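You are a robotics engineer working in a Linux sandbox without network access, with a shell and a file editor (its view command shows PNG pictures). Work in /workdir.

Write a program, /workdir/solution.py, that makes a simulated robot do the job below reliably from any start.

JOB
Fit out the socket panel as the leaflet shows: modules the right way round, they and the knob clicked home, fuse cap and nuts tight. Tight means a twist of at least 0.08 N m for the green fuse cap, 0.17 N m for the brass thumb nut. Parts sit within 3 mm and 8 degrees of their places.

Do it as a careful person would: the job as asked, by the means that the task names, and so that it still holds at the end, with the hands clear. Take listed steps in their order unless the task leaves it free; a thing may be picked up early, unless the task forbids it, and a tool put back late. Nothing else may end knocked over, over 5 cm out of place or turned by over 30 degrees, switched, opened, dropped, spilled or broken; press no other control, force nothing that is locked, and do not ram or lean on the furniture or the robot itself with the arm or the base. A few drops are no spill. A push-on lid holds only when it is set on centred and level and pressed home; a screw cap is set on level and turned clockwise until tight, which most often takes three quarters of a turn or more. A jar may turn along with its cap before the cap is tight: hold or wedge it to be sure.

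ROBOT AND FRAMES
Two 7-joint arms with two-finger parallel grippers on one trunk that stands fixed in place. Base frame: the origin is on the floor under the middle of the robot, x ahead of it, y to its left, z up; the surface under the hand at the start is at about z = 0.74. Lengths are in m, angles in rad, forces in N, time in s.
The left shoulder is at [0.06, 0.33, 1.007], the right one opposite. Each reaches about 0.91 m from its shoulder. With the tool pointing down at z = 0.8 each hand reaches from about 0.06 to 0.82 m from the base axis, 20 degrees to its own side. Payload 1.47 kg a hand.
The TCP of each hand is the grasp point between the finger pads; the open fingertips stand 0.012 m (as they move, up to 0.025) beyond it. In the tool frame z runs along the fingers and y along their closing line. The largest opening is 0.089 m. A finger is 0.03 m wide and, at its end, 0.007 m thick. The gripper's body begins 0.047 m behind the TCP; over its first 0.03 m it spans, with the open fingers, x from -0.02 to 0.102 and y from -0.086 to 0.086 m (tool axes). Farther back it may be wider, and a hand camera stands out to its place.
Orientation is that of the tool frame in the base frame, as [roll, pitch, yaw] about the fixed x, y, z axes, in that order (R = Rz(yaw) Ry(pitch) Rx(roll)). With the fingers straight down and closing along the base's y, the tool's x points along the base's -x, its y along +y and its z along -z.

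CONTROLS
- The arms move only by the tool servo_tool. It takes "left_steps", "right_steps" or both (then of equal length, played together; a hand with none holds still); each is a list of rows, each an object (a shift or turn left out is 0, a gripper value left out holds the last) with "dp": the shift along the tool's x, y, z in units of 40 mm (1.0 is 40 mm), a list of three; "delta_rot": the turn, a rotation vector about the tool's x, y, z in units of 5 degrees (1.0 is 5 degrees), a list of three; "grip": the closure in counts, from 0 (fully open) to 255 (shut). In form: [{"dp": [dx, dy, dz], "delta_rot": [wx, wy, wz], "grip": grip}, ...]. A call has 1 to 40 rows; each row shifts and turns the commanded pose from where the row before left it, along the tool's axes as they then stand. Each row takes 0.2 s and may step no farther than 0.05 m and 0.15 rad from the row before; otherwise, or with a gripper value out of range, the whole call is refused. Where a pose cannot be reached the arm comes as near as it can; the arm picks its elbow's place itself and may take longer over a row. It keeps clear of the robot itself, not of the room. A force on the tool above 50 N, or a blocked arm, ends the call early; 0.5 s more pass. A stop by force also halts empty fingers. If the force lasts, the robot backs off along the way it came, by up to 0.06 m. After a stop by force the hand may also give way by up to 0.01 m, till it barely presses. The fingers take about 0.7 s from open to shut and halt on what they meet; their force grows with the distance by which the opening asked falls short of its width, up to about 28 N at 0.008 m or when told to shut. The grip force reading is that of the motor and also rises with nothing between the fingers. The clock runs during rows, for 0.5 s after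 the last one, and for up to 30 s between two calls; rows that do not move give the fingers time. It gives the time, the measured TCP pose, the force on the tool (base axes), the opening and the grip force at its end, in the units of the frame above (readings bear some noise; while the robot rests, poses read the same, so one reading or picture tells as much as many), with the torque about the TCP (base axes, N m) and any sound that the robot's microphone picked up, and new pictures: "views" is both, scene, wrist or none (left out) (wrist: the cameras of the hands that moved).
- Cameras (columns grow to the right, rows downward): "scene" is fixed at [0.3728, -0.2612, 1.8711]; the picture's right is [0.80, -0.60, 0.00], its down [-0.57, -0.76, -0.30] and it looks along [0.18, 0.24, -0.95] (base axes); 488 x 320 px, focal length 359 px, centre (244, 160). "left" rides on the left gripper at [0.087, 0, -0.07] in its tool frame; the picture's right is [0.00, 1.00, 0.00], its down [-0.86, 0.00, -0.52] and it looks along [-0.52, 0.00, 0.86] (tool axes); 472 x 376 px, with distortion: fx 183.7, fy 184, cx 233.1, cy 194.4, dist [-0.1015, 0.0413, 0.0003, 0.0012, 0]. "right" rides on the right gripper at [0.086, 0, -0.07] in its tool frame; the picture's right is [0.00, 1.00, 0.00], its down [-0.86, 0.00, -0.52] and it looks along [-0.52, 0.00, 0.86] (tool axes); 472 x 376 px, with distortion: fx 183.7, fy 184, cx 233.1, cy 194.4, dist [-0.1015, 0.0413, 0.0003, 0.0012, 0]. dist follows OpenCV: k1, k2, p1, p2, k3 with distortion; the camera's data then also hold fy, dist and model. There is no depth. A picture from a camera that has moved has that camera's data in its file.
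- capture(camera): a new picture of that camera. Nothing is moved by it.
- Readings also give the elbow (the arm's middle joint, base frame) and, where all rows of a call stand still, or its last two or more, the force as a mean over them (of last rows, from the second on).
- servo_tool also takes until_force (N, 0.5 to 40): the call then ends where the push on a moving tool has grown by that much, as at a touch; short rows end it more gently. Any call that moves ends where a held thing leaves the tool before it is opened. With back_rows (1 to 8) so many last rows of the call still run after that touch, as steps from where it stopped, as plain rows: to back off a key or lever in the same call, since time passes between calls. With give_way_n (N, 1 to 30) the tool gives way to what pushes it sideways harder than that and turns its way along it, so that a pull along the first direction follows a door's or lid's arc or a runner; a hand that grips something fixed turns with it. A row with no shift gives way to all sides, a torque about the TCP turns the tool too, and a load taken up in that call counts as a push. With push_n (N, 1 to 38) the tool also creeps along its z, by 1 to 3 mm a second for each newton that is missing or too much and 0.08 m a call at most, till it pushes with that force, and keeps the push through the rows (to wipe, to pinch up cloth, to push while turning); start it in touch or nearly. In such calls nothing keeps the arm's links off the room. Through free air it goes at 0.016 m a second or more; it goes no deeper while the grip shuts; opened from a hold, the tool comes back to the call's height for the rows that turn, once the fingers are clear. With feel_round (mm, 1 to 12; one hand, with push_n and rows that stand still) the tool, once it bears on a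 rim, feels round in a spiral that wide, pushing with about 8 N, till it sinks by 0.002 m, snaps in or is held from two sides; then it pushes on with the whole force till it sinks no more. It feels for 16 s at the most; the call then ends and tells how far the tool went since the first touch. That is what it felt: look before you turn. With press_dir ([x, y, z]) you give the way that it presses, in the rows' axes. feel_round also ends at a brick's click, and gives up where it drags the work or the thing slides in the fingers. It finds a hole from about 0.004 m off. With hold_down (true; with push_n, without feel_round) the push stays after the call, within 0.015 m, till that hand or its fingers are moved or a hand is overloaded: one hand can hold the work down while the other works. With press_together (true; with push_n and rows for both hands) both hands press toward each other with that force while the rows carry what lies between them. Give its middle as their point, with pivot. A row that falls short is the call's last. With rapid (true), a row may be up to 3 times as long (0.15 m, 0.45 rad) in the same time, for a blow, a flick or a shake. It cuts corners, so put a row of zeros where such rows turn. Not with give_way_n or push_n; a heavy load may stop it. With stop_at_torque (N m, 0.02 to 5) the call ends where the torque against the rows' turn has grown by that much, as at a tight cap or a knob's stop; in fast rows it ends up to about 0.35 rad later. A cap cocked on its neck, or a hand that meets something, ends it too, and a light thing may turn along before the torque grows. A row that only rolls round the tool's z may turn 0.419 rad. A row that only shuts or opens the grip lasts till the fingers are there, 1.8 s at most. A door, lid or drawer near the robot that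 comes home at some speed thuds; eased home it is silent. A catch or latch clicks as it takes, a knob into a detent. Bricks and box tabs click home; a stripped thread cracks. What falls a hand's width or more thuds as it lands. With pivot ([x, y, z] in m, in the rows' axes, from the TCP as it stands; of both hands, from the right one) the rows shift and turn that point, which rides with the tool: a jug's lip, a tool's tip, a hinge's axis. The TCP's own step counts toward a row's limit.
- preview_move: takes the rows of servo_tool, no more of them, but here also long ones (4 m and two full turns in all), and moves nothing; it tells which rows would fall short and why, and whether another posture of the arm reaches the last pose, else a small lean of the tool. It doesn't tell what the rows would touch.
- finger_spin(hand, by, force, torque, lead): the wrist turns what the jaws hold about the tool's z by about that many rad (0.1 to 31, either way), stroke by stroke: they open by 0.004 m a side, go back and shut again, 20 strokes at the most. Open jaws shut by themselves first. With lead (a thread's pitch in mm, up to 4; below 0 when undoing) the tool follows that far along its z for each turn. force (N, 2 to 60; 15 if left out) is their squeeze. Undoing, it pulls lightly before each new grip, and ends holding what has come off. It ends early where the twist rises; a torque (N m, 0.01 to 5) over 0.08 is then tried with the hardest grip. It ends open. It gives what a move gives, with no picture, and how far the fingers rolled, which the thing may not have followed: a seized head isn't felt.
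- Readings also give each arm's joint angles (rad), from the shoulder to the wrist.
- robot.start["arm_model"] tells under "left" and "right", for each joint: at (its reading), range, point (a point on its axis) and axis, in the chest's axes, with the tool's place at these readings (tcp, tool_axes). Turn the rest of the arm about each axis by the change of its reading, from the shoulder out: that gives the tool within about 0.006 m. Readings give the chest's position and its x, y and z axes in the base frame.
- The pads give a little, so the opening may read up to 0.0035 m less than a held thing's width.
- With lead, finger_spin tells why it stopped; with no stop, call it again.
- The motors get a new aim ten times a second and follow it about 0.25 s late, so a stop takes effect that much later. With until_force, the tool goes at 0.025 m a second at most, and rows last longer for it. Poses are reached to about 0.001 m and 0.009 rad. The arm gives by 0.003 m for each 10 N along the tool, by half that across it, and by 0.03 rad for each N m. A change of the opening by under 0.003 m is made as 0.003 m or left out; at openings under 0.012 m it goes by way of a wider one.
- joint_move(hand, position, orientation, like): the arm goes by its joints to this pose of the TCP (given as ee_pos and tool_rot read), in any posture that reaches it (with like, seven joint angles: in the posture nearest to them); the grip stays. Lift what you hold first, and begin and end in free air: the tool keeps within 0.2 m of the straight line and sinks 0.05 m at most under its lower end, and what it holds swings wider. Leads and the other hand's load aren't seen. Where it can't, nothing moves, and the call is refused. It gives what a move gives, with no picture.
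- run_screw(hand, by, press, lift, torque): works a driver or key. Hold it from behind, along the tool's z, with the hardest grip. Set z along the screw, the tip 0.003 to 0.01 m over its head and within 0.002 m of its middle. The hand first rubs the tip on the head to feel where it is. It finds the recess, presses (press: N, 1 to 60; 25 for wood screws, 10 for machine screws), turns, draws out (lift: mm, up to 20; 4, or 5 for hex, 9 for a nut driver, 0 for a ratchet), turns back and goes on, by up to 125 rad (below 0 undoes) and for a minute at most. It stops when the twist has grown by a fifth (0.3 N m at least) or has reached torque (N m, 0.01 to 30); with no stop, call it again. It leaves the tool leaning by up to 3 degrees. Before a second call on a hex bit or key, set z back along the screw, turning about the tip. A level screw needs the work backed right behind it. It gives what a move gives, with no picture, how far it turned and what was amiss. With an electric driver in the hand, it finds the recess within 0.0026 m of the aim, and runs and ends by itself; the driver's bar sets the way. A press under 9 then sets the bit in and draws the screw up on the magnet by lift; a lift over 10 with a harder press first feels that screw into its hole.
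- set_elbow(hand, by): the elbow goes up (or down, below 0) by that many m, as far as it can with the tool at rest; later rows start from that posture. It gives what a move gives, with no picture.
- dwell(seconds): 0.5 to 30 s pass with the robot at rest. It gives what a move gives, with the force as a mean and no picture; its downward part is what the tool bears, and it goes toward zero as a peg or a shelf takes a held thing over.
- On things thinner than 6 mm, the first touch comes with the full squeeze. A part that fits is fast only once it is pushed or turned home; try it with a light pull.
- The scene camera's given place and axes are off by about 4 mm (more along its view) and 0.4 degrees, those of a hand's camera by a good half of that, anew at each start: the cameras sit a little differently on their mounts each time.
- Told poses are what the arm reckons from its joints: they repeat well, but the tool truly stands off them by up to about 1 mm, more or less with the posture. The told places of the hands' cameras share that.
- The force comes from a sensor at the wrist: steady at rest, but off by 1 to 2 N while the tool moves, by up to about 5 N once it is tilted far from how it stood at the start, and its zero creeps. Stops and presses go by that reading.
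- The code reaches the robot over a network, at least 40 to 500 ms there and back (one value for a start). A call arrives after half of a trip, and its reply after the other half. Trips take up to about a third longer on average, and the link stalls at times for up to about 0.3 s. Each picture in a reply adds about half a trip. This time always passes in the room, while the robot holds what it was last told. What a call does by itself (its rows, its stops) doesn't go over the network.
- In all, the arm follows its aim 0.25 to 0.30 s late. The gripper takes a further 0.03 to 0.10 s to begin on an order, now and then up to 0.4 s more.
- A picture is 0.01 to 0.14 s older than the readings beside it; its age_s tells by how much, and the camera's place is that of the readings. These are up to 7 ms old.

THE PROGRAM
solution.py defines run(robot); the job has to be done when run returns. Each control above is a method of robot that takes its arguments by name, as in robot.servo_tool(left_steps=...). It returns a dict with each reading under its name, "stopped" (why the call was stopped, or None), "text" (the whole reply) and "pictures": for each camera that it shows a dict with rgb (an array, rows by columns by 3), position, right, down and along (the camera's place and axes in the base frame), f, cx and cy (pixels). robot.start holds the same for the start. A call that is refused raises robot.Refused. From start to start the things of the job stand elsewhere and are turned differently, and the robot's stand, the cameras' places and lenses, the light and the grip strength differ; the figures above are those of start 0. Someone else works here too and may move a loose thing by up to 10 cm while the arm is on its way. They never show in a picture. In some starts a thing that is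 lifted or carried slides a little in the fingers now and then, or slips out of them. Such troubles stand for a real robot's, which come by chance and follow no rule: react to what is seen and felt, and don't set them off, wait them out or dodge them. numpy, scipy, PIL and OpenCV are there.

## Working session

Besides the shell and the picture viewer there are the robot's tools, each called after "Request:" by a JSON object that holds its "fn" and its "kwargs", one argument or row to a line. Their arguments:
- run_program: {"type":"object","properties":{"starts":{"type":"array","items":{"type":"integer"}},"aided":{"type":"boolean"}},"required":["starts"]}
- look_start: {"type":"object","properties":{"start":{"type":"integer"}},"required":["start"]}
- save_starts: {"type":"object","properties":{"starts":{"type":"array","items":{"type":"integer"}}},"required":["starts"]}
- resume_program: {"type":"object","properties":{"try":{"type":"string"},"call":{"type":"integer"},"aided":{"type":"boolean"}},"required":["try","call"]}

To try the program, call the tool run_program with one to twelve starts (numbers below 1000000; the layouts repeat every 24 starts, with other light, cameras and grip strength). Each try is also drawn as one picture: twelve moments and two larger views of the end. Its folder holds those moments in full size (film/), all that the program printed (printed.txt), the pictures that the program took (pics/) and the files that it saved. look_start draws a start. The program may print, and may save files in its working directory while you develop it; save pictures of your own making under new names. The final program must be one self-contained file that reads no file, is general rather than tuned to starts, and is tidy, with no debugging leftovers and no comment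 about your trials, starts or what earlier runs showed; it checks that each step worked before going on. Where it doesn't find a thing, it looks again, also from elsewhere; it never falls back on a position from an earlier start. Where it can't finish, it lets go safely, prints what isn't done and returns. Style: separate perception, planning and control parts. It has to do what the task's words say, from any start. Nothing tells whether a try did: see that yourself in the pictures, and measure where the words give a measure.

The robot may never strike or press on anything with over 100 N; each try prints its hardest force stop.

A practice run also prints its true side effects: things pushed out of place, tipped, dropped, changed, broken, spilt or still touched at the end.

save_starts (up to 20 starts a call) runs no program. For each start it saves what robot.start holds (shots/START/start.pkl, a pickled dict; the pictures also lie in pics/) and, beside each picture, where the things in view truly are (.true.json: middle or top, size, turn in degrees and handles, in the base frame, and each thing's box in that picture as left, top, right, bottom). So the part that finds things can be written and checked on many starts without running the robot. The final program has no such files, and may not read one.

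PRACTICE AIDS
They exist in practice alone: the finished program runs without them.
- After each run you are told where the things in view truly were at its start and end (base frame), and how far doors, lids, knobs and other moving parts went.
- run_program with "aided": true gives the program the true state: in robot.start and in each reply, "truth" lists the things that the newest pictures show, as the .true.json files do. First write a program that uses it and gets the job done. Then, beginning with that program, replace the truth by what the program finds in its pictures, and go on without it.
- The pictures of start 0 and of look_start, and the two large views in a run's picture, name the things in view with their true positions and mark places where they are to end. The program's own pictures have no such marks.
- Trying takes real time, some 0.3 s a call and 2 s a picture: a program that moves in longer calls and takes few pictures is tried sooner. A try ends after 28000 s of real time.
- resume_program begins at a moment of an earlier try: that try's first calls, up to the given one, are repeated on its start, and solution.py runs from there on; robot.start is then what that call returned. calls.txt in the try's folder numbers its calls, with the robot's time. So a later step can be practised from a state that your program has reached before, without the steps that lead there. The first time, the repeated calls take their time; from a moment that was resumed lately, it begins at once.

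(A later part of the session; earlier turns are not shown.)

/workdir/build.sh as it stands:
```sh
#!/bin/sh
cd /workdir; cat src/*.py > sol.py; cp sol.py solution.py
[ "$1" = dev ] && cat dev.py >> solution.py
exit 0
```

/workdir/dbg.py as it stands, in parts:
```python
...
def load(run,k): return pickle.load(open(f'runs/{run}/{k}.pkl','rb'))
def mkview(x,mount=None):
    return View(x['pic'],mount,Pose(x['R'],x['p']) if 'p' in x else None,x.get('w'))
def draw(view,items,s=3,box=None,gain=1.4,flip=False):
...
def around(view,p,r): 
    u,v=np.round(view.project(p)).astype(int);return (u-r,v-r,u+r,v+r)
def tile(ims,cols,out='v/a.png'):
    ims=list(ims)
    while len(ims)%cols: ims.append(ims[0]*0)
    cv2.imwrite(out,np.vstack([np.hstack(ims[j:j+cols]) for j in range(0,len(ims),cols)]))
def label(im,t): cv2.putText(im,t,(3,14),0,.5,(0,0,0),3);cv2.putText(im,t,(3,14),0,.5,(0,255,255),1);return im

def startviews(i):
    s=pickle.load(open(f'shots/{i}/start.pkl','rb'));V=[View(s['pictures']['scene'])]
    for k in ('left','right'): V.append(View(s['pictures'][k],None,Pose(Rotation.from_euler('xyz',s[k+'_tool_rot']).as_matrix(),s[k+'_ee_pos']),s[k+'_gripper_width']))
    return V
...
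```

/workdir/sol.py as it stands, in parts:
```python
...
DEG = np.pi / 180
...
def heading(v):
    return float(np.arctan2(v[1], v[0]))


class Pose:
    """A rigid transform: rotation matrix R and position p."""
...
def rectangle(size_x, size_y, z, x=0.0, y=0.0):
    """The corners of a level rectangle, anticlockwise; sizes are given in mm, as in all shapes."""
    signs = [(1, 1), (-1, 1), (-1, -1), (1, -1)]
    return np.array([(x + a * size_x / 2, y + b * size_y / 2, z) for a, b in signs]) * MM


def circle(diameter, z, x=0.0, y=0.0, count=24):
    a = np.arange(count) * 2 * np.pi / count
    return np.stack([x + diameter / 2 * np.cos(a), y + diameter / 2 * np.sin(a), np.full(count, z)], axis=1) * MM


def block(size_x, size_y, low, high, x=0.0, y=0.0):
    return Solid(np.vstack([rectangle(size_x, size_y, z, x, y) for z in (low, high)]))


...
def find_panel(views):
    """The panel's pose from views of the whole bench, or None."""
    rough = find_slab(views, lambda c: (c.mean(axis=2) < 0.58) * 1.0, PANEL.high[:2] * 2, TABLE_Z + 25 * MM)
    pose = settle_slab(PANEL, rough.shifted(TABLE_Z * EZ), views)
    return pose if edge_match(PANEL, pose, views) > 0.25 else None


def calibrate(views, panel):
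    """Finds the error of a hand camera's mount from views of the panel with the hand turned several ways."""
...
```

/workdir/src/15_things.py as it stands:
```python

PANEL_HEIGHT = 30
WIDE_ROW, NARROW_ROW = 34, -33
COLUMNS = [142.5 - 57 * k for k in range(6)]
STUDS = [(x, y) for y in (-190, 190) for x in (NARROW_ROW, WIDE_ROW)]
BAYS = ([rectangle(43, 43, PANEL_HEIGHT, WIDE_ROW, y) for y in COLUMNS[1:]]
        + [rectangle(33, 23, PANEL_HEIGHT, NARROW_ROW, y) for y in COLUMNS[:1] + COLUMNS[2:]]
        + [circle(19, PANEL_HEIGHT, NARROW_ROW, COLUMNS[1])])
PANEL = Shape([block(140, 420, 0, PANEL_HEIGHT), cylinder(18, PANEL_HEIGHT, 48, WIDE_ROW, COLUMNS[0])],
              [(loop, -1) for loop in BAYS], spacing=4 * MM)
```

```bash
cd /workdir && cat lib0.py dbg.py geo.py && cat solution.py | tail -120
```

```text
import numpy as np, cv2, pickle
from scipy.spatial.transform import Rotation as Rot
DOWN=np.array([[-1.,0,0],[0,1,0],[0,0,-1]])
def Rz(a): return Rot.from_euler('z',a).as_matrix()
def Ry(a): return Rot.from_euler('y',a).as_matrix()
def Rx(a): return Rot.from_euler('x',a).as_matrix()
D=np.pi/180
class Arm:
    def __init__(s,robot,side):
        s.r=robot;s.side=side;s.take(robot.start);s.sync()
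    def take(s,o):
        s.o=o;s.mp=np.array(o[s.side+'_ee_pos']);s.mR=Rot.from_euler('xyz',o[s.side+'_tool_rot']).as_matrix()
        s.F=np.array(o[s.side+'_ft_force']);s.T=np.array(o[s.side+'_ft_torque']);s.w=o[s.side+'_gripper_width'];s.q=np.array(o[s.side+'_joint angles'])
        return o
    def sync(s): s.p=s.mp.copy();s.R=s.mR.copy()
    def rows(s,p,R,step=.04,turn=.13,grip=None,p0=None,R0=None):
        p0=s.p if p0 is None else p0;R0=s.R if R0 is None else R0
        rv=Rot.from_matrix(R0.T@R).as_rotvec();d=p-p0
        n=max(1,int(np.ceil(max(np.linalg.norm(d)/step,np.linalg.norm(rv)/turn)-1e-6)))
        out=[]
        for i in range(n):
            Ri=R0@Rot.from_rotvec(rv*i/n).as_matrix()
            r={'dp':(Ri.T@d/n/.04).tolist(),'delta_rot':(rv/n/(5*D)).tolist()}
            if grip is not None:r['grip']=int(grip)
            out.append(r)
        return out
    def go(s,p,R=None,step=.04,turn=.13,grip=None,hold=0,sync=True,**kw):
        if sync: s.sync()
        p=np.array(p,float);R=s.R if R is None else R
        rows=s.rows(p,R,step,turn,grip)+[{'dp':[0,0,0]}]*hold
        for i in range(0,len(rows),40):
            o=s.take(s.r.servo_tool(**{s.side+'_steps':rows[i:i+40]},**kw))
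            if o['stopped']: break
        s.p=p;s.R=R
        return o
    def raw(s,rows,**kw):
        return s.take(s.r.servo_tool(**{s.side+'_steps':rows},**kw))
    def grip(s,g): return s.raw([{'grip':int(g)}])
    def pic(s,name=None):
        c=s.r.capture(camera=s.side)['pictures'][s.side]
        if name: pickle.dump(c,open(name+'.pkl','wb'))
        return c
    def err(s): return np.round((s.mp-s.p)*1000,1),np.round(Rot.from_matrix(s.mR@s.R.T).as_rotvec()/D,2)
def tip(w): return np.interp(w,[0,.006,.01,.03,.04,.0508,.0607,.0747,.0887],[.0245,.025,.0254,.0253,.0243,.023,.0214,.0174,.0124])
def cnt(w): return int(np.clip(round(255*(1-w/.0887)),0,255))
def say(a,tag):
    o=a.o;ex=[l for l in o['text'].split('\n') if not l.startswith(('left_','right_','chest','clock','left joints','right joints'))]
    print(tag,'t',o['clock'],'p',a.mp,'rot',np.round(Rot.from_matrix(a.mR@DOWN.T).as_euler('xyz')/D,1),'F',a.F,'T',a.T,'w',a.w,o[a.side+'_grip_force'],ex)
def yawgo(a,p,psi,**k):
    cur=getattr(a,'psi',0);n=int(abs(psi-cur)//100)+1;p0=a.p.copy();p=np.array(p,float)
    for i in range(1,n+1): a.go(p0+(p-p0)*i/n,Rz((cur+(psi-cur)*i/n)*D)@DOWN,sync=False,**k)
    a.psi=psi
def pick(a,x,y,ztip,psi,w,name=None):
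    a.go([a.p[0],a.p[1],max(a.p[2],.87)],sync=False)
    yawgo(a,[x,y,.87],psi,grip=cnt(w+.014))
    if name:a.pic(name+'a')
    a.go([x,y,ztip+tip(w)+.015],sync=False);a.go([x,y,ztip+tip(w)],step=.005,sync=False)
    if name:a.pic(name+'b')
    a.grip(255);say(a,'grip')
    a.go([x,y,.86],sync=False);say(a,'lift')
    if name:a.pic(name+'c')
Z=[{'dp':[0,0,0]}]
def insert(a,x,y,z,psi,w,push=30,feel=4,name=None):
    yawgo(a,[x,y,.86],psi);a.go([x,y,z+.005],hold=2,sync=False);say(a,'above')
    if name:a.pic(name+'d')
    a.go([x,y,z-.03],step=.003,until_force=4,sync=False);say(a,'touch')
    a.raw(Z*5,push_n=push,feel_round=feel);say(a,'feel')
    a.raw(Z*3);say(a,'rest')
def release(a,w,name=None):
    a.grip(cnt(w+.008));a.sync();a.go([a.p[0],a.p[1],.87]);say(a,'up')
    if name:a.pic(name+'e')
def truth(a):
    o=a.raw(Z,views='both')
    for t in o['truth']['things'] if isinstance(o['truth'],dict) else o['truth']: print({k:v for k,v in t.items() if k not in('box',)})
def tr(a,*names):
    o=a.raw(Z,views='both')
    for t in o['truth']:
        if any(n in t['name'] for n in names): print('   TRUE',t['name'],t['centre'],t['yaw'],t['tilt'],t['foot_top_z'],{k:v for k,v in t.items() if k not in('name','centre','yaw','tilt','foot_top_z','size','box')})
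def spin(a,**k):
    a.take(a.r.finger_spin(hand=a.side,**k));say(a,'spin');a.sync()
def home(a,p):
    a.take(a.r.joint_move(hand=a.side,position=list(p),orientation=[np.pi,0,np.pi],like=a.r.start[a.side+'_joint angles']));a.sync();a.psi=0;say(a,'home')
from sol import *
import pickle
def load(run,k): return pickle.load(open(f'runs/{run}/{k}.pkl','rb'))
def mkview(x,mount=None):
    return View(x['pic'],mount,Pose(x['R'],x['p']) if 'p' in x else None,x.get('w'))
def draw(view,items,s=3,box=None,gain=1.4,flip=False):
    im=cv2.convertScaleAbs(cv2.resize(view.image[...,::-1],None,fx=s,fy=s,interpolation=cv2.INTER_CUBIC),alpha=gain)
    for it in items:
        if len(it)==2: px=edges_in_view(it[0],it[1],view)[1]
        else: px=view.project(it[1](it[0].points))
        for u,v in (px+.5)*s: cv2.circle(im,(int(u),int(v)),1 if s>2.5 else 0,(0,0,255),-1)
    if box is not None:
        im=cv2.copyMakeBorder(im,600,600,600,600,0);b=(np.array(box)*s).astype(int)+600;w=int((box[2]-box[0])*s+.01);h=int((box[3]-box[1])*s+.01);im=im[b[1]:b[1]+h,b[0]:b[0]+w]
    return np.ascontiguousarray(im[::-1,::-1] if flip else im)
def around(view,p,r): 
    u,v=np.round(view.project(p)).astype(int);return (u-r,v-r,u+r,v+r)
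def tile(ims,cols,out='v/a.png'):
    ims=list(ims)
    while len(ims)%cols: ims.append(ims[0]*0)
    cv2.imwrite(out,np.vstack([np.hstack(ims[j:j+cols]) for j in range(0,len(ims),cols)]))
def label(im,t): cv2.putText(im,t,(3,14),0,.5,(0,0,0),3);cv2.putText(im,t,(3,14),0,.5,(0,255,255),1);return im

def startviews(i):
    s=pickle.load(open(f'shots/{i}/start.pkl','rb'));V=[View(s['pictures']['scene'])]
    for k in ('left','right'): V.append(View(s['pictures'][k],None,Pose(Rotation.from_euler('xyz',s[k+'_tool_rot']).as_matrix(),s[k+'_ee_pos']),s[k+'_gripper_width']))
    return V
np.set_printoptions(precision=4,suppress=True,linewidth=200)
import numpy as np, pickle, cv2, json
def ray(c,u,v):
    K=np.array([[c['f'],0,c['cx']],[0,c.get('fy',c['f']),c['cy']],[0,0,1]])
    if 'dist' in c:
        x,y=cv2.undistortPointsIter(np.array([[[u,v]]],float),K,np.array(c['dist'],float),None,None,(3,50,1e-9))[0,0]
    else: x,y=(u-c['cx'])/c['f'],(v-c['cy'])/c['f']
    d=x*np.array(c['right'])+y*np.array(c['down'])+np.array(c['along'])
    return d/np.linalg.norm(d)
def onz(c,u,v,z):
    d=ray(c,u,v); p=np.array(c['position']); return p+d*(z-p[2])/d[2]
def tri(obs):
    A=np.zeros((3,3));b=np.zeros(3)
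    for c,u,v in obs:
        d=ray(c,u,v);M=np.eye(3)-np.outer(d,d);A+=M;b+=M@np.array(c['position'])
    return np.linalg.solve(A,b)
def start(i): return pickle.load(open(f'shots/{i}/start.pkl','rb'))
def proj(c,P):
    P=np.asarray(P,float);d=P-np.array(c['position'])
    X=d@np.array(c['right']);Y=d@np.array(c['down']);Z=np.maximum(d@np.array(c['along']),1e-4)
    x=X/Z;y=Y/Z
    if 'dist' in c:
        k1,k2,p1,p2,k3=c['dist'];r2=x*x+y*y;f=1+r2*(k1+r2*(k2+r2*k3))
        x,y=x*f+2*p1*x*y+p2*(r2+2*x*x),y*f+p1*(r2+2*y*y)+2*p2*x*y
    return np.stack([c['cx']+c['f']*x,c['cy']+c.get('fy',c['f'])*y],-1)
def ortho(c,x0,x1,y0,y1,z,res=.0003,gain=1.,grid=.01):
    xs=np.arange(x1,x0,-res);ys=np.arange(y1,y0,-res)
    X,Y=np.meshgrid(xs,ys,indexing='ij');uv=proj(c,np.stack([X,Y,X*0+z],-1)).astype('f4')
    im=cv2.convertScaleAbs(cv2.remap(np.ascontiguousarray(c['rgb'][...,::-1]),uv[...,0],uv[...,1],cv2.INTER_CUBIC),alpha=gain)
    if grid:
        for x in np.arange(np.ceil(x0/grid)*grid,x1,grid):
            r=int(round((x1-x)/res));cv2.line(im,(0,r),(8,r),(0,0,255));cv2.putText(im,'%d'%round(x*1000),(10,r+4),0,.35,(0,0,255))
        for y in np.arange(np.ceil(y0/grid)*grid,y1,grid):
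            r=int(round((y1-y)/res));cv2.line(im,(r,0),(r,8),(0,0,255));cv2.putText(im,'%d'%round(y*1000),(r-10,20),0,.35,(0,0,255))
    return im
def load(run,k): return pickle.load(open(f'runs/{run}/{k}.pkl','rb'))
def sheet(items,box=None,s=2,cols=3,gain=1.4,out='v/a.png'):
    ims=[]
    for run,k in items:
        im=load(run,k)['rgb'][::-1,::-1,::-1]
        if box: im=im[box[1]:box[3],box[0]:box[2]]
        im=cv2.convertScaleAbs(cv2.resize(im,None,fx=s,fy=s,interpolation=cv2.INTER_CUBIC),alpha=gain)
        cv2.putText(im,k,(5,20),0,.7,(0,0,255),2);ims.append(im)
    while len(ims)%cols: ims.append(ims[0]*0)
    cv2.imwrite(out,np.vstack([np.hstack(ims[j:j+cols]) for j in range(0,len(ims),cols)]))
def panel_true(i):
    T=json.load(open(f'shots/{i}/pics/000_scene.true.json'))['things']
    n=[t for t in T if 'narrow' in t['name']][0];w=[t for t in T if 'wide' in t['name']][0];a=np.radians(n['yaw']+90)
    return np.array(n['centre'][:2])-.14*np.array([np.cos(a),np.sin(a)]),a
    def __init__(s,robot,side):
        s.r=robot;s.side=side;s.take(robot.start);s.sync()
    def take(s,o):
        s.o=o;s.mp=np.array(o[s.side+'_ee_pos']);s.mR=Rot.from_euler('xyz',o[s.side+'_tool_rot']).as_matrix()
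        s.F=np.array(o[s.side+'_ft_force']);s.T=np.array(o[s.side+'_ft_torque']);s.w=o[s.side+'_gripper_width'];s.q=np.array(o[s.side+'_joint angles'])
        return o
    def sync(s): s.p=s.mp.copy();s.R=s.mR.copy()
    def rows(s,p,R,step=.04,turn=.13,grip=None,p0=None,R0=None):
        p0=s.p if p0 is None else p0;R0=s.R if R0 is None else R0
        rv=Rot.from_matrix(R0.T@R).as_rotvec();d=p-p0
        n=max(1,int(np.ceil(max(np.linalg.norm(d)/step,np.linalg.norm(rv)/turn)-1e-6)))
        out=[]
        for i in range(n):
            Ri=R0@Rot.from_rotvec(rv*i/n).as_matrix()
            r={'dp':(Ri.T@d/n/.04).tolist(),'delta_rot':(rv/n/(5*D)).tolist()}
            if grip is not None:r['grip']=int(grip)
            out.append(r)
        return out
    def go(s,p,R=None,step=.04,turn=.13,grip=None,hold=0,sync=True,**kw):
        if sync: s.sync()
        p=np.array(p,float);R=s.R if R is None else R
        rows=s.rows(p,R,step,turn,grip)+[{'dp':[0,0,0]}]*hold
        for i in range(0,len(rows),40):
            o=s.take(s.r.servo_tool(**{s.side+'_steps':rows[i:i+40]},**kw))
            if o['stopped']: break
        s.p=p;s.R=R
        return o
    def raw(s,rows,**kw):
        return s.take(s.r.servo_tool(**{s.side+'_steps':rows},**kw))
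    def grip(s,g): return s.raw([{'grip':int(g)}])
    def pic(s,name=None):
        c=s.r.capture(camera=s.side)['pictures'][s.side]
        if name: pickle.dump(c,open(name+'.pkl','wb'))
        return c
    def err(s): return np.round((s.mp-s.p)*1000,1),np.round(Rot.from_matrix(s.mR@s.R.T).as_rotvec()/D,2)
def tip(w): return np.interp(w,[0,.006,.01,.03,.04,.0508,.0607,.0747,.0887],[.0245,.025,.0254,.0253,.0243,.023,.0214,.0174,.0124])
def cnt(w): return int(np.clip(round(255*(1-w/.0887)),0,255))
def say(a,tag):
    o=a.o;ex=[l for l in o['text'].split('\n') if not l.startswith(('left_','right_','chest','clock','left joints','right joints'))]
    print(tag,'t',o['clock'],'p',a.mp,'rot',np.round(Rot.from_matrix(a.mR@DOWN.T).as_euler('xyz')/D,1),'F',a.F,'T',a.T,'w',a.w,o[a.side+'_grip_force'],ex)
def yawgo(a,p,psi,**k):
    cur=getattr(a,'psi',0);n=int(abs(psi-cur)//100)+1;p0=a.p.copy();p=np.array(p,float)
    for i in range(1,n+1): a.go(p0+(p-p0)*i/n,Rz((cur+(psi-cur)*i/n)*D)@DOWN,sync=False,**k)
    a.psi=psi
def pick(a,x,y,ztip,psi,w,name=None):
    a.go([a.p[0],a.p[1],max(a.p[2],.87)],sync=False)
    yawgo(a,[x,y,.87],psi,grip=cnt(w+.014))
    if name:a.pic(name+'a')
    a.go([x,y,ztip+tip(w)+.015],sync=False);a.go([x,y,ztip+tip(w)],step=.005,sync=False)
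    if name:a.pic(name+'b')
    a.grip(255);say(a,'grip')
    a.go([x,y,.86],sync=False);say(a,'lift')
    if name:a.pic(name+'c')
Z=[{'dp':[0,0,0]}]
def insert(a,x,y,z,psi,w,push=30,feel=4,name=None):
    yawgo(a,[x,y,.86],psi);a.go([x,y,z+.005],hold=2,sync=False);say(a,'above')
    if name:a.pic(name+'d')
    a.go([x,y,z-.03],step=.003,until_force=4,sync=False);say(a,'touch')
    a.raw(Z*5,push_n=push,feel_round=feel);say(a,'feel')
    a.raw(Z*3);say(a,'rest')
def release(a,w,name=None):
    a.grip(cnt(w+.008));a.sync();a.go([a.p[0],a.p[1],.87]);say(a,'up')
    if name:a.pic(name+'e')
def truth(a):
    o=a.raw(Z,views='both')
    for t in o['truth']['things'] if isinstance(o['truth'],dict) else o['truth']: print({k:v for k,v in t.items() if k not in('box',)})
def tr(a,*names):
    o=a.raw(Z,views='both')
    for t in o['truth']:
        if any(n in t['name'] for n in names): print('   TRUE',t['name'],t['centre'],t['yaw'],t['tilt'],t['foot_top_z'],{k:v for k,v in t.items() if k not in('name','centre','yaw','tilt','foot_top_z','size','box')})
def spin(a,**k):
    a.take(a.r.finger_spin(hand=a.side,**k));say(a,'spin');a.sync()
def home(a,p):
    a.take(a.r.joint_move(hand=a.side,position=list(p),orientation=[np.pi,0,np.pi],like=a.r.start[a.side+'_joint angles']));a.sync();a.psi=0;say(a,'home')
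import time
def run(robot):
    t0=time.time()
    r=Arm(robot,'right');l=Arm(robot,'left');data=[]
    T=robot.start['truth']
    n=[t for t in T if 'narrow' in t['name']][0];a=(n['yaw']+90)*D
    C=np.array(n['centre'][:2])-.14*np.array([np.cos(a),np.sin(a)])
    rng=np.random.default_rng(int(abs(C[1])*1e4))
    for k,v in robot.start['pictures'].items(): data.append(dict(tag='start',cam=k,pic=v,w=.0887))
    def az(A,p): return np.arctan2(p[1]-(.33 if A.side=='left' else -.33),p[0]-.06)/D
    def rel(A,p,x): return az(A,p)+(x if A.side=='left' else -x)
    def shot(A,tag,**k):
        data.append(dict(tag=tag,cam=A.side,pic=A.pic(),p=A.mp,R=A.mR,w=A.w,q=A.q,**k))
    def jm(A,p,x,tilt=0):
        s=1 if A.side=='left' else -1
        psi=rel(A,p,x);R=Rz(psi*D)@Ry(-tilt*D)@DOWN
        like=[-s*az(A,p)*D+.25,0,-.25,1.6,-.1,1.4,-np.pi+x*D]
        A.take(robot.joint_move(hand=A.side,position=[float(v) for v in p],orientation=Rot.from_matrix(R).as_euler('xyz').tolist(),like=like));A.p=np.array(p,float);A.R=R;A.psi=psi
        print('jm',A.side,np.round(p,2),x,A.o['clock'],A.err(),A.q)
    jm(r,[.3,-.55,1.05],20);jm(l,[.3,.55,1.05],20)
    o=robot.capture(camera='scene');data.append(dict(tag='parked',cam='scene',pic=o['pictures']['scene'],w=0))
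    T2={(t['name'],tuple(np.round(t['centre'],2))):t for t in T+o['truth']}
    for A,s in((l,1),(r,-1)):
        for i,x in enumerate((30,150,270)):
            p=[C[0],C[1]+s*.1,.89]
            if i==0: jm(A,[p[0],p[1],.93],x)
            yawgo(A,p,rel(A,p,x));shot(A,'calib')
        for p,x in(([.62,C[1]+s*.3,.95],180),([.70,C[1]+s*.3,.95],15),([.47,C[1]+s*.3,.95],15)):
            yawgo(A,p,rel(A,p,x));shot(A,'survey')
        for t in sorted(T2.values(),key=lambda t:t['centre'][0]):
            c=np.array(t['centre'])
            if 'plate' in t['name'] or (c[1]-C[1])*s<-.02 or (s<0 and 'pilot' in t['name']): continue
            x0=rng.uniform(20,160)
            for x in ((x0,x0+180) if t['tilt']>45 else (x0,)):
                sh=np.array([.06,.33*s]);d=c[:2]-sh;dist=np.linalg.norm(d)
                if dist>.70: x=15
                p=sh+d/dist*min(dist,.70);p=[p[0],p[1],.86 if (c[1]-C[1])*s>.37 else .84]
                A.go([A.p[0],A.p[1],.88],sync=False)
                yawgo(A,[p[0],p[1],.88],rel(A,p,x));A.go(p,sync=False);shot(A,'close',part=t)
                if dist>.70:break
        A.go([A.p[0],A.p[1],.95],sync=False)
        jm(A,[.3,.55*s,1.05],20)
    o=robot.capture(camera='scene');data.append(dict(tag='end',cam='scene',pic=o['pictures']['scene'],w=0))
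    pickle.dump(dict(data=data,truth=list(T2.values()),end=o['truth'],C=C,yaw=a),open('data.pkl','wb'))
    print(robot.preview_move(left_steps=[{'dp':[-10,0,0]},{'dp':[-10,0,0]},{'dp':[20,0,0],'delta_rot':[0,0,40]}]),file=open('prev.txt','w'))
    print('real',time.time()-t0,len(data))
```

View /workdir/start0/pics/000_scene.png

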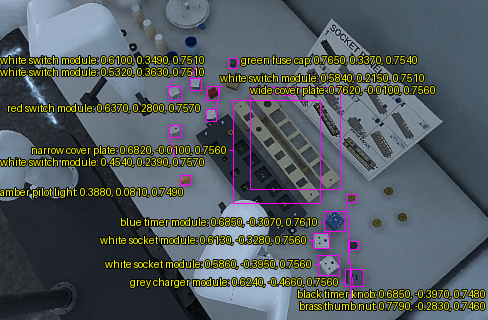

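```bash
cd /workdir && ls runs shots/0 shots/0/pics && cat shots/0/pics/000_scene.true.json | head -c 1500 && python -c "
import json
for i in range(24):
    T={}
    for c in ('scene','left','right'):
        for t in json.load(open(f'shots/{i}/pics/000_{c}.true.json'))['things']: T[(t['name'],tuple(t['centre']))]=t
    ab={'white switch module':'w','red switch module':'r','amber pilot light':'P','green fuse cap':'C','blue timer module':'T','white socket module':'S','grey charger module':'G','black timer knob':'K','brass thumb nut':'N'}
    print(i,' '.join('%s(%d,%d%s)'%(ab.get(t['name'],t['name'][:6]),t['centre'][0]*100,t['centre'][1]*100,'L' if t['tilt']>45 else '') for t in sorted(T.values(),key=lambda t:t['name'])))
"
```

```text
runs:
002_start1
004_start1
005_start1
006_start1
007_start1
008_start0
008_start1
008_start3
008_start5

shots/0:
pics
start.pkl

shots/0/pics:
000_left.json
000_left.png
000_left.true.json
000_right.json
000_right.png
000_right.true.json
000_scene.json
000_scene.png
000_scene.true.json
{"time_s": 0.0, "things": [{"name": "narrow cover plate", "centre": [0.682, -0.01, 0.756], "size": [0.41, 0.046, 0.008], "yaw": -90.0, "tilt": 0, "foot_top_z": [0.752, 0.76], "box": [233, 100, 320, 203]}, {"name": "wide cover plate", "centre": [0.762, -0.01, 0.756], "size": [0.41, 0.056, 0.008], "yaw": -90.0, "tilt": 0, "foot_top_z": [0.752, 0.76], "box": [250, 87, 340, 189]}, {"name": "white socket module", "centre": [0.443, -0.286, 0.756], "size": [0.042, 0.042, 0.032], "yaw": -91.0, "tilt": 0, "foot_top_z": [0.74, 0.772]}, {"name": "white socket module", "centre": [0.586, -0.395, 0.756], "size": [0.042, 0.042, 0.032], "yaw": -94.0, "tilt": 0, "foot_top_z": [0.74, 0.772], "box": [318, 255, 339, 275]}, {"name": "white socket module", "centre": [0.613, -0.328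, 0.756], "size": [0.042, 0.042, 0.032], "yaw": -126.0, "tilt": 0, "foot_top_z": [0.74, 0.772], "box": [313, 233, 329, 248]}, {"name": "grey charger module", "centre": [0.624, -0.466, 0.756], "size": [0.042, 0.042, 0.032], "yaw": -134.0, "tilt": 0, "foot_top_z": [0.74, 0.772], "box": [345, 269, 363, 286]}, {"name": "blue timer module", "centre": [0.685, -0.307, 0.761], "size": [0.042, 0.042, 0.042], "yaw": -82.0, "tilt": 0, "foot_top_z": [0.74, 0.782], "box": [324, 211, 345, 231]}, {"name": "white switch module", "centre": [0.454, 0.239, 0.757], "size": [0.022, 0.032, 0.035], "yaw": -102.0, "tilt": 0, "foot_top_z": [0.74, 0.775], "box": [169, 125, 181, 137]}, {"name": "white switch module", "centre": [0.532, 0.363, 0.751]0 P(38,8L) K(68,-39) T(68,-30) N(77,-28) C(76,33) G(62,-46) narrow(68,-1) r(63,28) S(44,-28) S(58,-39) S(61,-32) w(45,23) w(53,36L) w(58,21L) w(61,34L) wide c(76,-1)
1 P(64,3L) K(62,-44) T(62,-38) C(62,29) G(54,-51) narrow(70,-3) r(66,21L) white (76,28) S(48,-32) S(54,-40) S(61,-31) w(50,28) w(58,38L) w(60,22L) w(64,34) wide c(78,-3)
2 P(42,30L) K(72,-49) T(67,-39) C(86,17) G(60,-49) narrow(70,-8) r(64,19L) white (71,23) S(41,-36) S(51,-34) S(60,-38) w(46,20) w(48,30L) w(53,19L) w(68,29L) wide c(78,-8)
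3 P(51,34L) K(67,-35) T(69,-15) C(77,46) G(62,-24) narrow(69,10) r(64,38) white (77,36) S(50,-14) S(45,-24) S(59,-16) w(45,29) w(47,39) w(57,40) w(52,46) wide c(77,10)
4 P(78,20L) K(66,-48) T(67,-38) N(78,-33) C(76,27) G(56,-53) narrow(68,-7) r(64,18L) S(52,-37) S(43,-34) S(58,-38) w(40,6) w(42,12) w(49,22L) w(51,28) wide c(76,-7)
5 P(87,32L) K(55,-37) T(68,-23) N(67,-29) C(91,37) G(69,-44) narrow(70,2) r(69,32) S(54,-29) S(43,-41) S(62,-25) w(42,22) w(51,40L) w(57,29) w(49,28L) wide c(78,2)
6 P(46,18L) K(78,-34) T(66,-22) C(72,41) G(59,-40) narrow(70,2) r(72,29L) white (79,29) S(50,-24) S(39,-27) S(58,-29) w(40,24) w(41,44L) w(52,32) w(62,38) wide c(78,1)
7 P(44,18L) K(75,-35) T(69,-25) C(70,39) G(64,-42) narrow(68,1) r(71,26L) white (68,33) S(44,-20) S(49,-37) S(60,-26) w(48,26) w(42,38L) w(54,29L) w(53,36) wide c(76,1)
8 P(57,40L) K(68,-31) T(66,-24) C(78,42) G(62,-38) narrow(69,7) r(67,35) white (77,33) S(53,-30) S(43,-39) S(55,-21) w(52,37) w(45,45L) w(58,32L) w(66,45L) wide c(77,7)
9 P(44,7L) K(78,-42) T(67,-32) C(71,39) G(62,-41) narrow(70,-4) r(57,24) white (64,33) S(53,-33) S(46,-36) S(61,-31) w(43,23) w(47,34) w(61,19L) w(48,27) wide c(78,-4)
10 P(44,27L) K(68,-44) T(68,-29) C(86,30) G(52,-40) narrow(71,6) r(68,30) white (67,37) S(44,-19) S(47,-27) S(59,-30) w(40,20L) w(40,35L) w(60,28L) w(59,39) wide c(79,6)
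11 P(39,4L) K(76,-35) T(67,-27) N(68,-21) C(72,45) G(63,-36) narrow(70,2) r(67,27L) S(46,-26) S(42,-34) S(57,-26) w(43,24) w(38,35) w(54,27L) w(59,37L) wide c(78,2)
12 P(56,42L) K(71,-36) T(69,-29) N(78,-20) C(81,29) G(61,-35) narrow(70,4) r(65,34) S(44,-19) S(49,-33) S(58,-27) w(57,28) w(48,35) w(63,25L) w(60,34) wide c(78,4)
13 P(55,35L) K(65,-33) T(67,-26) N(84,-17) C(65,36) G(70,-46) narrow(70,2) r(67,28L) S(45,-21) S(50,-32) S(57,-27) w(44,24) w(52,40L) w(50,31) w(45,29) wide c(78,2)
14 P(42,8L) K(73,-38) T(67,-26) N(76,-22) C(76,43) G(60,-34) narrow(70,2) r(64,30L) S(43,-15) S(49,-25) S(58,-27) w(41,27) w(49,39L) w(48,26) w(57,31L) wide c(78,2)
15 P(35,3L) K(74,-36) T(68,-24) N(76,-21) C(61,40) G(63,-41) narrow(70,1) r(66,27L) S(44,-17) S(38,-33) S(47,-24) w(50,28) w(40,35L) w(66,33) w(50,36) wide c(78,2)
16 P(87,29L) K(59,-53) T(67,-28) C(73,30) G(61,-45) narrow(69,-4) r(67,21) white (73,20) S(46,-40) S(42,-33) S(53,-37) w(39,16) w(52,33L) w(48,18L) w(52,24) wide c(77,-4)
17 P(82,40L) K(70,-40) T(68,-31) C(76,40) G(55,-41) narrow(70,2) r(66,30L) white (78,29) S(49,-26) S(44,-33) S(60,-31) w(44,20) w(36,37L) w(47,32) w(58,31) wide c(78,2)
18 P(80,30L) K(72,-42) T(70,-30) C(65,46) G(58,-42) narrow(69,0) r(64,30L) white (73,30) S(51,-26) S(55,-33) S(63,-27) w(52,28) w(45,31) w(58,27) w(57,37) wide c(77,0)
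19 P(64,29L) K(68,-30) T(67,-22) N(78,-21) C(71,36) G(52,-44) narrow(72,3) r(71,29) S(44,-22) S(43,-34) S(56,-27) w(51,32) w(42,31L) w(57,30) w(56,40) wide c(80,3)
20 P(64,47L) K(68,-39) T(67,-27) N(78,-17) C(82,43) G(46,-27) narrow(70,7) r(65,31L) S(42,-10) S(56,-34) S(55,-20) w(42,27) w(52,35L) w(58,34) w(71,33) wide c(78,7)
21 P(71,27L) K(53,-42) T(67,-28) C(78,47) G(53,-47) narrow(69,1) r(65,30) white (65,37) S(46,-25) S(41,-40) S(55,-27) w(43,21) w(52,38) w(49,27) w(55,33) wide c(77,1)
22 P(39,10L) K(58,-23) T(67,-21) N(73,-22) C(71,46) G(60,-35) narrow(69,5) r(65,33L) S(40,-16) S(62,-29) S(49,-24) w(45,25) w(39,37) w(50,35L) w(50,43) wide c(77,6)
23 P(73,22L) K(75,-41) T(68,-35) C(75,28) G(60,-45) narrow(69,-7) r(67,16) white (64,28) S(42,-33) S(45,-41) S(53,-35) w(42,15) w(37,23L) w(50,23) w(62,19) wide c(77,-6)
```

```bash
cd /workdir && python -c "
from dbg import *
for r in ('008_start0','008_start1','008_start5','008_start3'):
    d=load(r,'data');print(r,len(d['data']),d['C'],d['yaw'])
    print([(i,x['tag'][:2],x['cam'][0],x['part']['name'].split()[0][:2]+x['part']['name'].split()[1][:3] if 'part' in x else '') for i,x in enumerate(d['data'])])
d=load('008_start0','data')
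ims=[]
for i,x in enumerate(d['data']):
    if x['tag'] in('survey','calib'):
        ims.append(label(draw(mkview(x),[],1,None,1.3),str(i)))
tile(ims,4)
"
```

```text
008_start0 35 [ 0.542 -0.01 ] 0.0
[(0, 'st', 's', ''), (1, 'st', 'r', ''), (2, 'st', 'l', ''), (3, 'pa', 's', ''), (4, 'ca', 'l', ''), (5, 'ca', 'l', ''), (6, 'ca', 'l', ''), (7, 'su', 'l', ''), (8, 'su', 'l', ''), (9, 'su', 'l', ''), (10, 'cl', 'l', 'ampil'), (11, 'cl', 'l', 'ampil'), (12, 'cl', 'l', 'whswi'), (13, 'cl', 'l', 'whswi'), (14, 'cl', 'l', 'whswi'), (15, 'cl', 'l', 'whswi'), (16, 'cl', 'l', 'whswi'), (17, 'cl', 'l', 'whswi'), (18, 'cl', 'l', 'whswi'), (19, 'cl', 'l', 'reswi'), (20, 'cl', 'l', 'grfus'), (21, 'ca', 'r', ''), (22, 'ca', 'r', ''), (23, 'ca', 'r', ''), (24, 'su', 'r', ''), (25, 'su', 'r', ''), (26, 'su', 'r', ''), (27, 'cl', 'r', 'whsoc'), (28, 'cl', 'r', 'whsoc'), (29, 'cl', 'r', 'whsoc'), (30, 'cl', 'r', 'grcha'), (31, 'cl', 'r', 'bltim'), (32, 'cl', 'r', 'bltim'), (33, 'cl', 'r', 'brthu'), (34, 'en', 's', '')]
008_start1 35 [ 0.56 -0.03] 0.0
[(0, 'st', 's', ''), (1, 'st', 'r', ''), (2, 'st', 'l', ''), (3, 'pa', 's', ''), (4, 'ca', 'l', ''), (5, 'ca', 'l', ''), (6, 'ca', 'l', ''), (7, 'su', 'l', ''), (8, 'su', 'l', ''), (9, 'su', 'l', ''), (10, 'cl', 'l', 'whswi'), (11, 'cl', 'l', 'whswi'), (12, 'cl', 'l', 'whswi'), (13, 'cl', 'l', 'whswi'), (14, 'cl', 'l', 'whswi'), (15, 'cl', 'l', 'grfus'), (16, 'cl', 'l', 'whswi'), (17, 'cl', 'l', 'ampil'), (18, 'cl', 'l', 'ampil'), (19, 'cl', 'l', 'reswi'), (20, 'cl', 'l', 'reswi'), (21, 'cl', 'l', 'whcar'), (22, 'ca', 'r', ''), (23, 'ca', 'r', ''), (24, 'ca', 'r', ''), (25, 'su', 'r', ''), (26, 'su', 'r', ''), (27, 'su', 'r', ''), (28, 'cl', 'r', 'whsoc'), (29, 'cl', 'r', 'whsoc'), (30, 'cl', 'r', 'grcha'), (31, 'cl', 'r', 'whsoc'), (32, 'cl',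 'r', 'bltim'), (33, 'cl', 'r', 'bltim'), (34, 'en', 's', '')]
008_start5 33 [0.5672 0.0147] 0.05235987755982989
[(0, 'st', 's', ''), (1, 'st', 'r', ''), (2, 'st', 'l', ''), (3, 'pa', 's', ''), (4, 'ca', 'l', ''), (5, 'ca', 'l', ''), (6, 'ca', 'l', ''), (7, 'su', 'l', ''), (8, 'su', 'l', ''), (9, 'su', 'l', ''), (10, 'cl', 'l', 'whswi'), (11, 'cl', 'l', 'whswi'), (12, 'cl', 'l', 'whswi'), (13, 'cl', 'l', 'whswi'), (14, 'cl', 'l', 'whswi'), (15, 'cl', 'l', 'whswi'), (16, 'cl', 'l', 'reswi'), (17, 'cl', 'l', 'ampil'), (18, 'cl', 'l', 'grfus'), (19, 'ca', 'r', ''), (20, 'ca', 'r', ''), (21, 'ca', 'r', ''), (22, 'su', 'r', ''), (23, 'su', 'r', ''), (24, 'su', 'r', ''), (25, 'cl', 'r', 'whsoc'), (26, 'cl', 'r', 'whsoc'), (27, 'cl', 'r', 'bltim'), (28, 'cl', 'r', 'whsoc'), (29, 'cl', 'r', 'brthu'), (30, 'cl', 'r', 'bltim'), (31, 'cl', 'r', 'grcha'), (32, 'en', 's', '')]
008_start3 32 [0.5551 0.1001] 0.03490658503988659
[(0, 'st', 's', ''), (1, 'st', 'r', ''), (2, 'st', 'l', ''), (3, 'pa', 's', ''), (4, 'ca', 'l', ''), (5, 'ca', 'l', ''), (6, 'ca', 'l', ''), (7, 'su', 'l', ''), (8, 'su', 'l', ''), (9, 'su', 'l', ''), (10, 'cl', 'l', 'whswi'), (11, 'cl', 'l', 'whswi'), (12, 'cl', 'l', 'ampil'), (13, 'cl', 'l', 'ampil'), (14, 'cl', 'l', 'whswi'), (15, 'cl', 'l', 'whswi'), (16, 'cl', 'l', 'reswi'), (17, 'cl', 'l', 'grfus'), (18, 'cl', 'l', 'whcar'), (19, 'ca', 'r', ''), (20, 'ca', 'r', ''), (21, 'ca', 'r', ''), (22, 'su', 'r', ''), (23, 'su', 'r', ''), (24, 'su', 'r', ''), (25, 'cl', 'r', 'whsoc'), (26, 'cl', 'r', 'whsoc'), (27, 'cl', 'r', 'whsoc'), (28, 'cl', 'r', 'grcha'), (29, 'cl', 'r', 'bltim'), (30, 'cl', 'r', 'bltim'), (31, 'en', 's', '')]
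```

View /workdir/v/a.png

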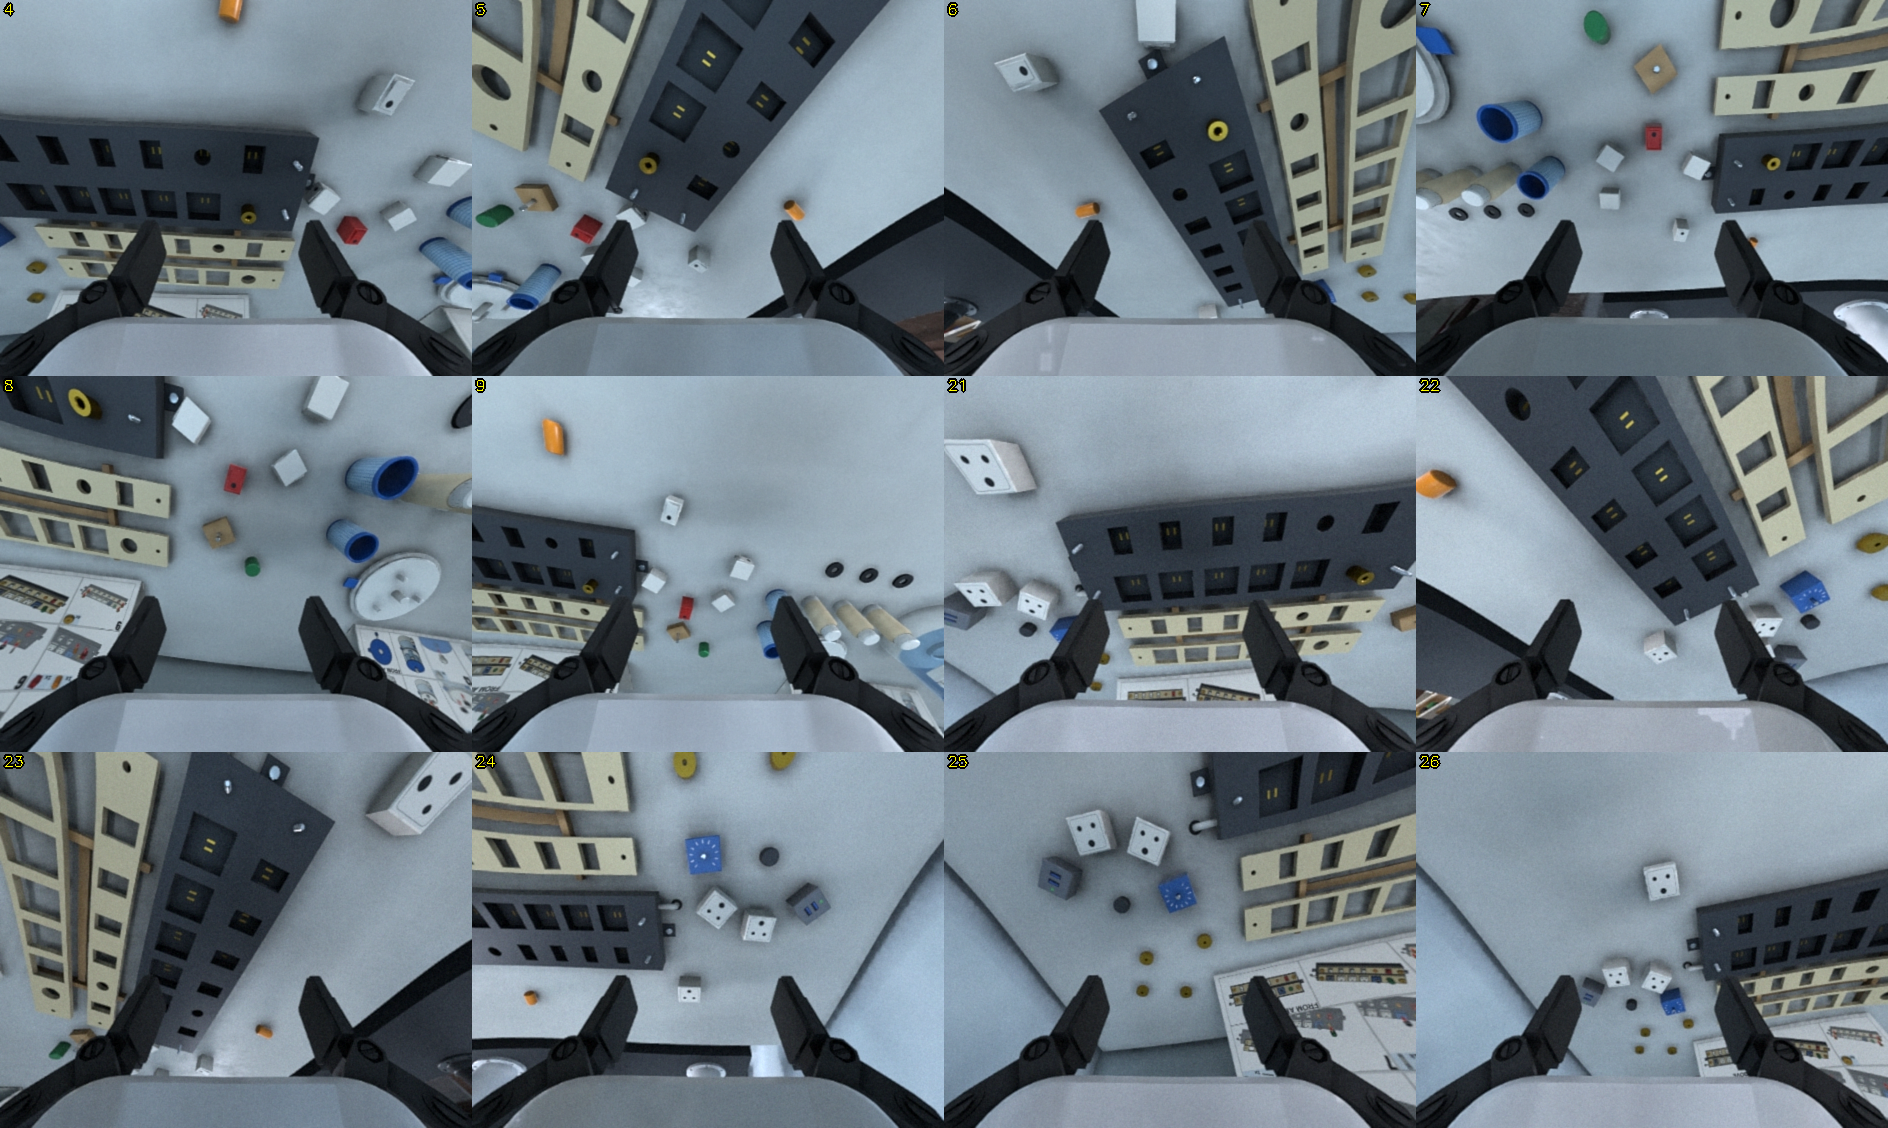

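```bash
cd /workdir && python - <<'E'
import re
s=open('src/15_things.py').read()
s=s.replace("34, -33","33.5, -33.5").replace("rectangle(43, 43","rectangle(42.8, 42.8").replace("rectangle(33, 23","rectangle(32.8, 22.8").replace("circle(19,","circle(18.6,").replace("block(140, 420","block(138, 420")
open('src/15_things.py','w').write(s)
E
./build.sh; cat > prep.py <<'E'
from dbg import *
def prep(r):
    d=load(r,'data');D=d['data']
    V=[mkview(x) if x['tag']!='start' else None for x in D]
    sv=startviews(int(r.split('start')[1]))
    P=find_panel(sv);out={}
    for side in('left','right'):
        vs=[v for v,x in zip(V,D) if x['cam']==side and x['tag'] in('calib','survey')]
        m,p=calibrate(vs,P);out[side]=(m,p.R,p.p)
        print(r,side,m[:3]*1000,m[3:]/DEG,p.p,heading(p.R[:,0])/DEG)
    pickle.dump(out,open(f'runs/{r}/cal.pkl','wb'))
def get(r):
    d=load(r,'data');c=load(r,'cal')
    for x in d['data']:
        if x['tag']!='start' and x['cam']!='scene': x['v']=mkview(x,c[x['cam']][0])
    d['panel']={k:Pose(v[1],v[2]) for k,v in c.items()}
    return d
if __name__=='__main__':
    for r in ('008_start0','008_start1','008_start5','008_start3'): prep(r)
E
python prep.py; python -c "
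from prep import *
ims=[]
for r in ('008_start0','008_start1','008_start5'):
  d=get(r)
  for i,x in enumerate(d['data']):
    if x['tag']=='close':
        v=x['v'];ims.append(label(draw(v,[],2.5,around(v,x['part']['centre'],48),1.3),r[-1]+':%d %d %d'%(i,x['part']['yaw'],x['part']['tilt'])))
tile(ims,8)
"
```

```text
008_start0 left [ 0.6104  4.582  -1.665 ] [-0.3475 -0.2073  0.129 ] [ 0.5634 -0.0292  0.74  ] 0.16995446560192853
008_start0 right [ 1.6774  1.2663 -1.326 ] [-0.1881 -0.0281 -0.1567] [ 0.5616 -0.0292  0.74  ] 0.04130161573900355
008_start1 left [0.1707 0.0397 1.4608] [-0.1916 -0.0316  0.1241] [ 0.5624 -0.0308  0.74  ] -0.07789307318744702
008_start1 right [ 0.8262 -0.4326  1.5144] [ 0.0769 -0.0372  0.1199] [ 0.5625 -0.029   0.74  ] 0.0023244056080178642
008_start5 left [0.7897 0.1616 0.3946] [-0.1207  0.112   0.1085] [0.5623 0.019  0.74  ] -0.1484065472972771
008_start5 right [-1.0789 -1.0841 -1.9479] [-0.0895  0.1011  0.105 ] [0.5619 0.0204 0.74  ] 0.09529460956500593
008_start3 left [-0.7834  0.4628  0.6801] [ 0.054  -0.2444  0.1043] [0.5611 0.12   0.74  ] -0.07251116408087811
008_start3 right [ 0.1031 -0.1738 -7.6997] [0.0292 0.0081 0.0118] [0.5675 0.1259 0.74  ] 0.2074531293225604
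```

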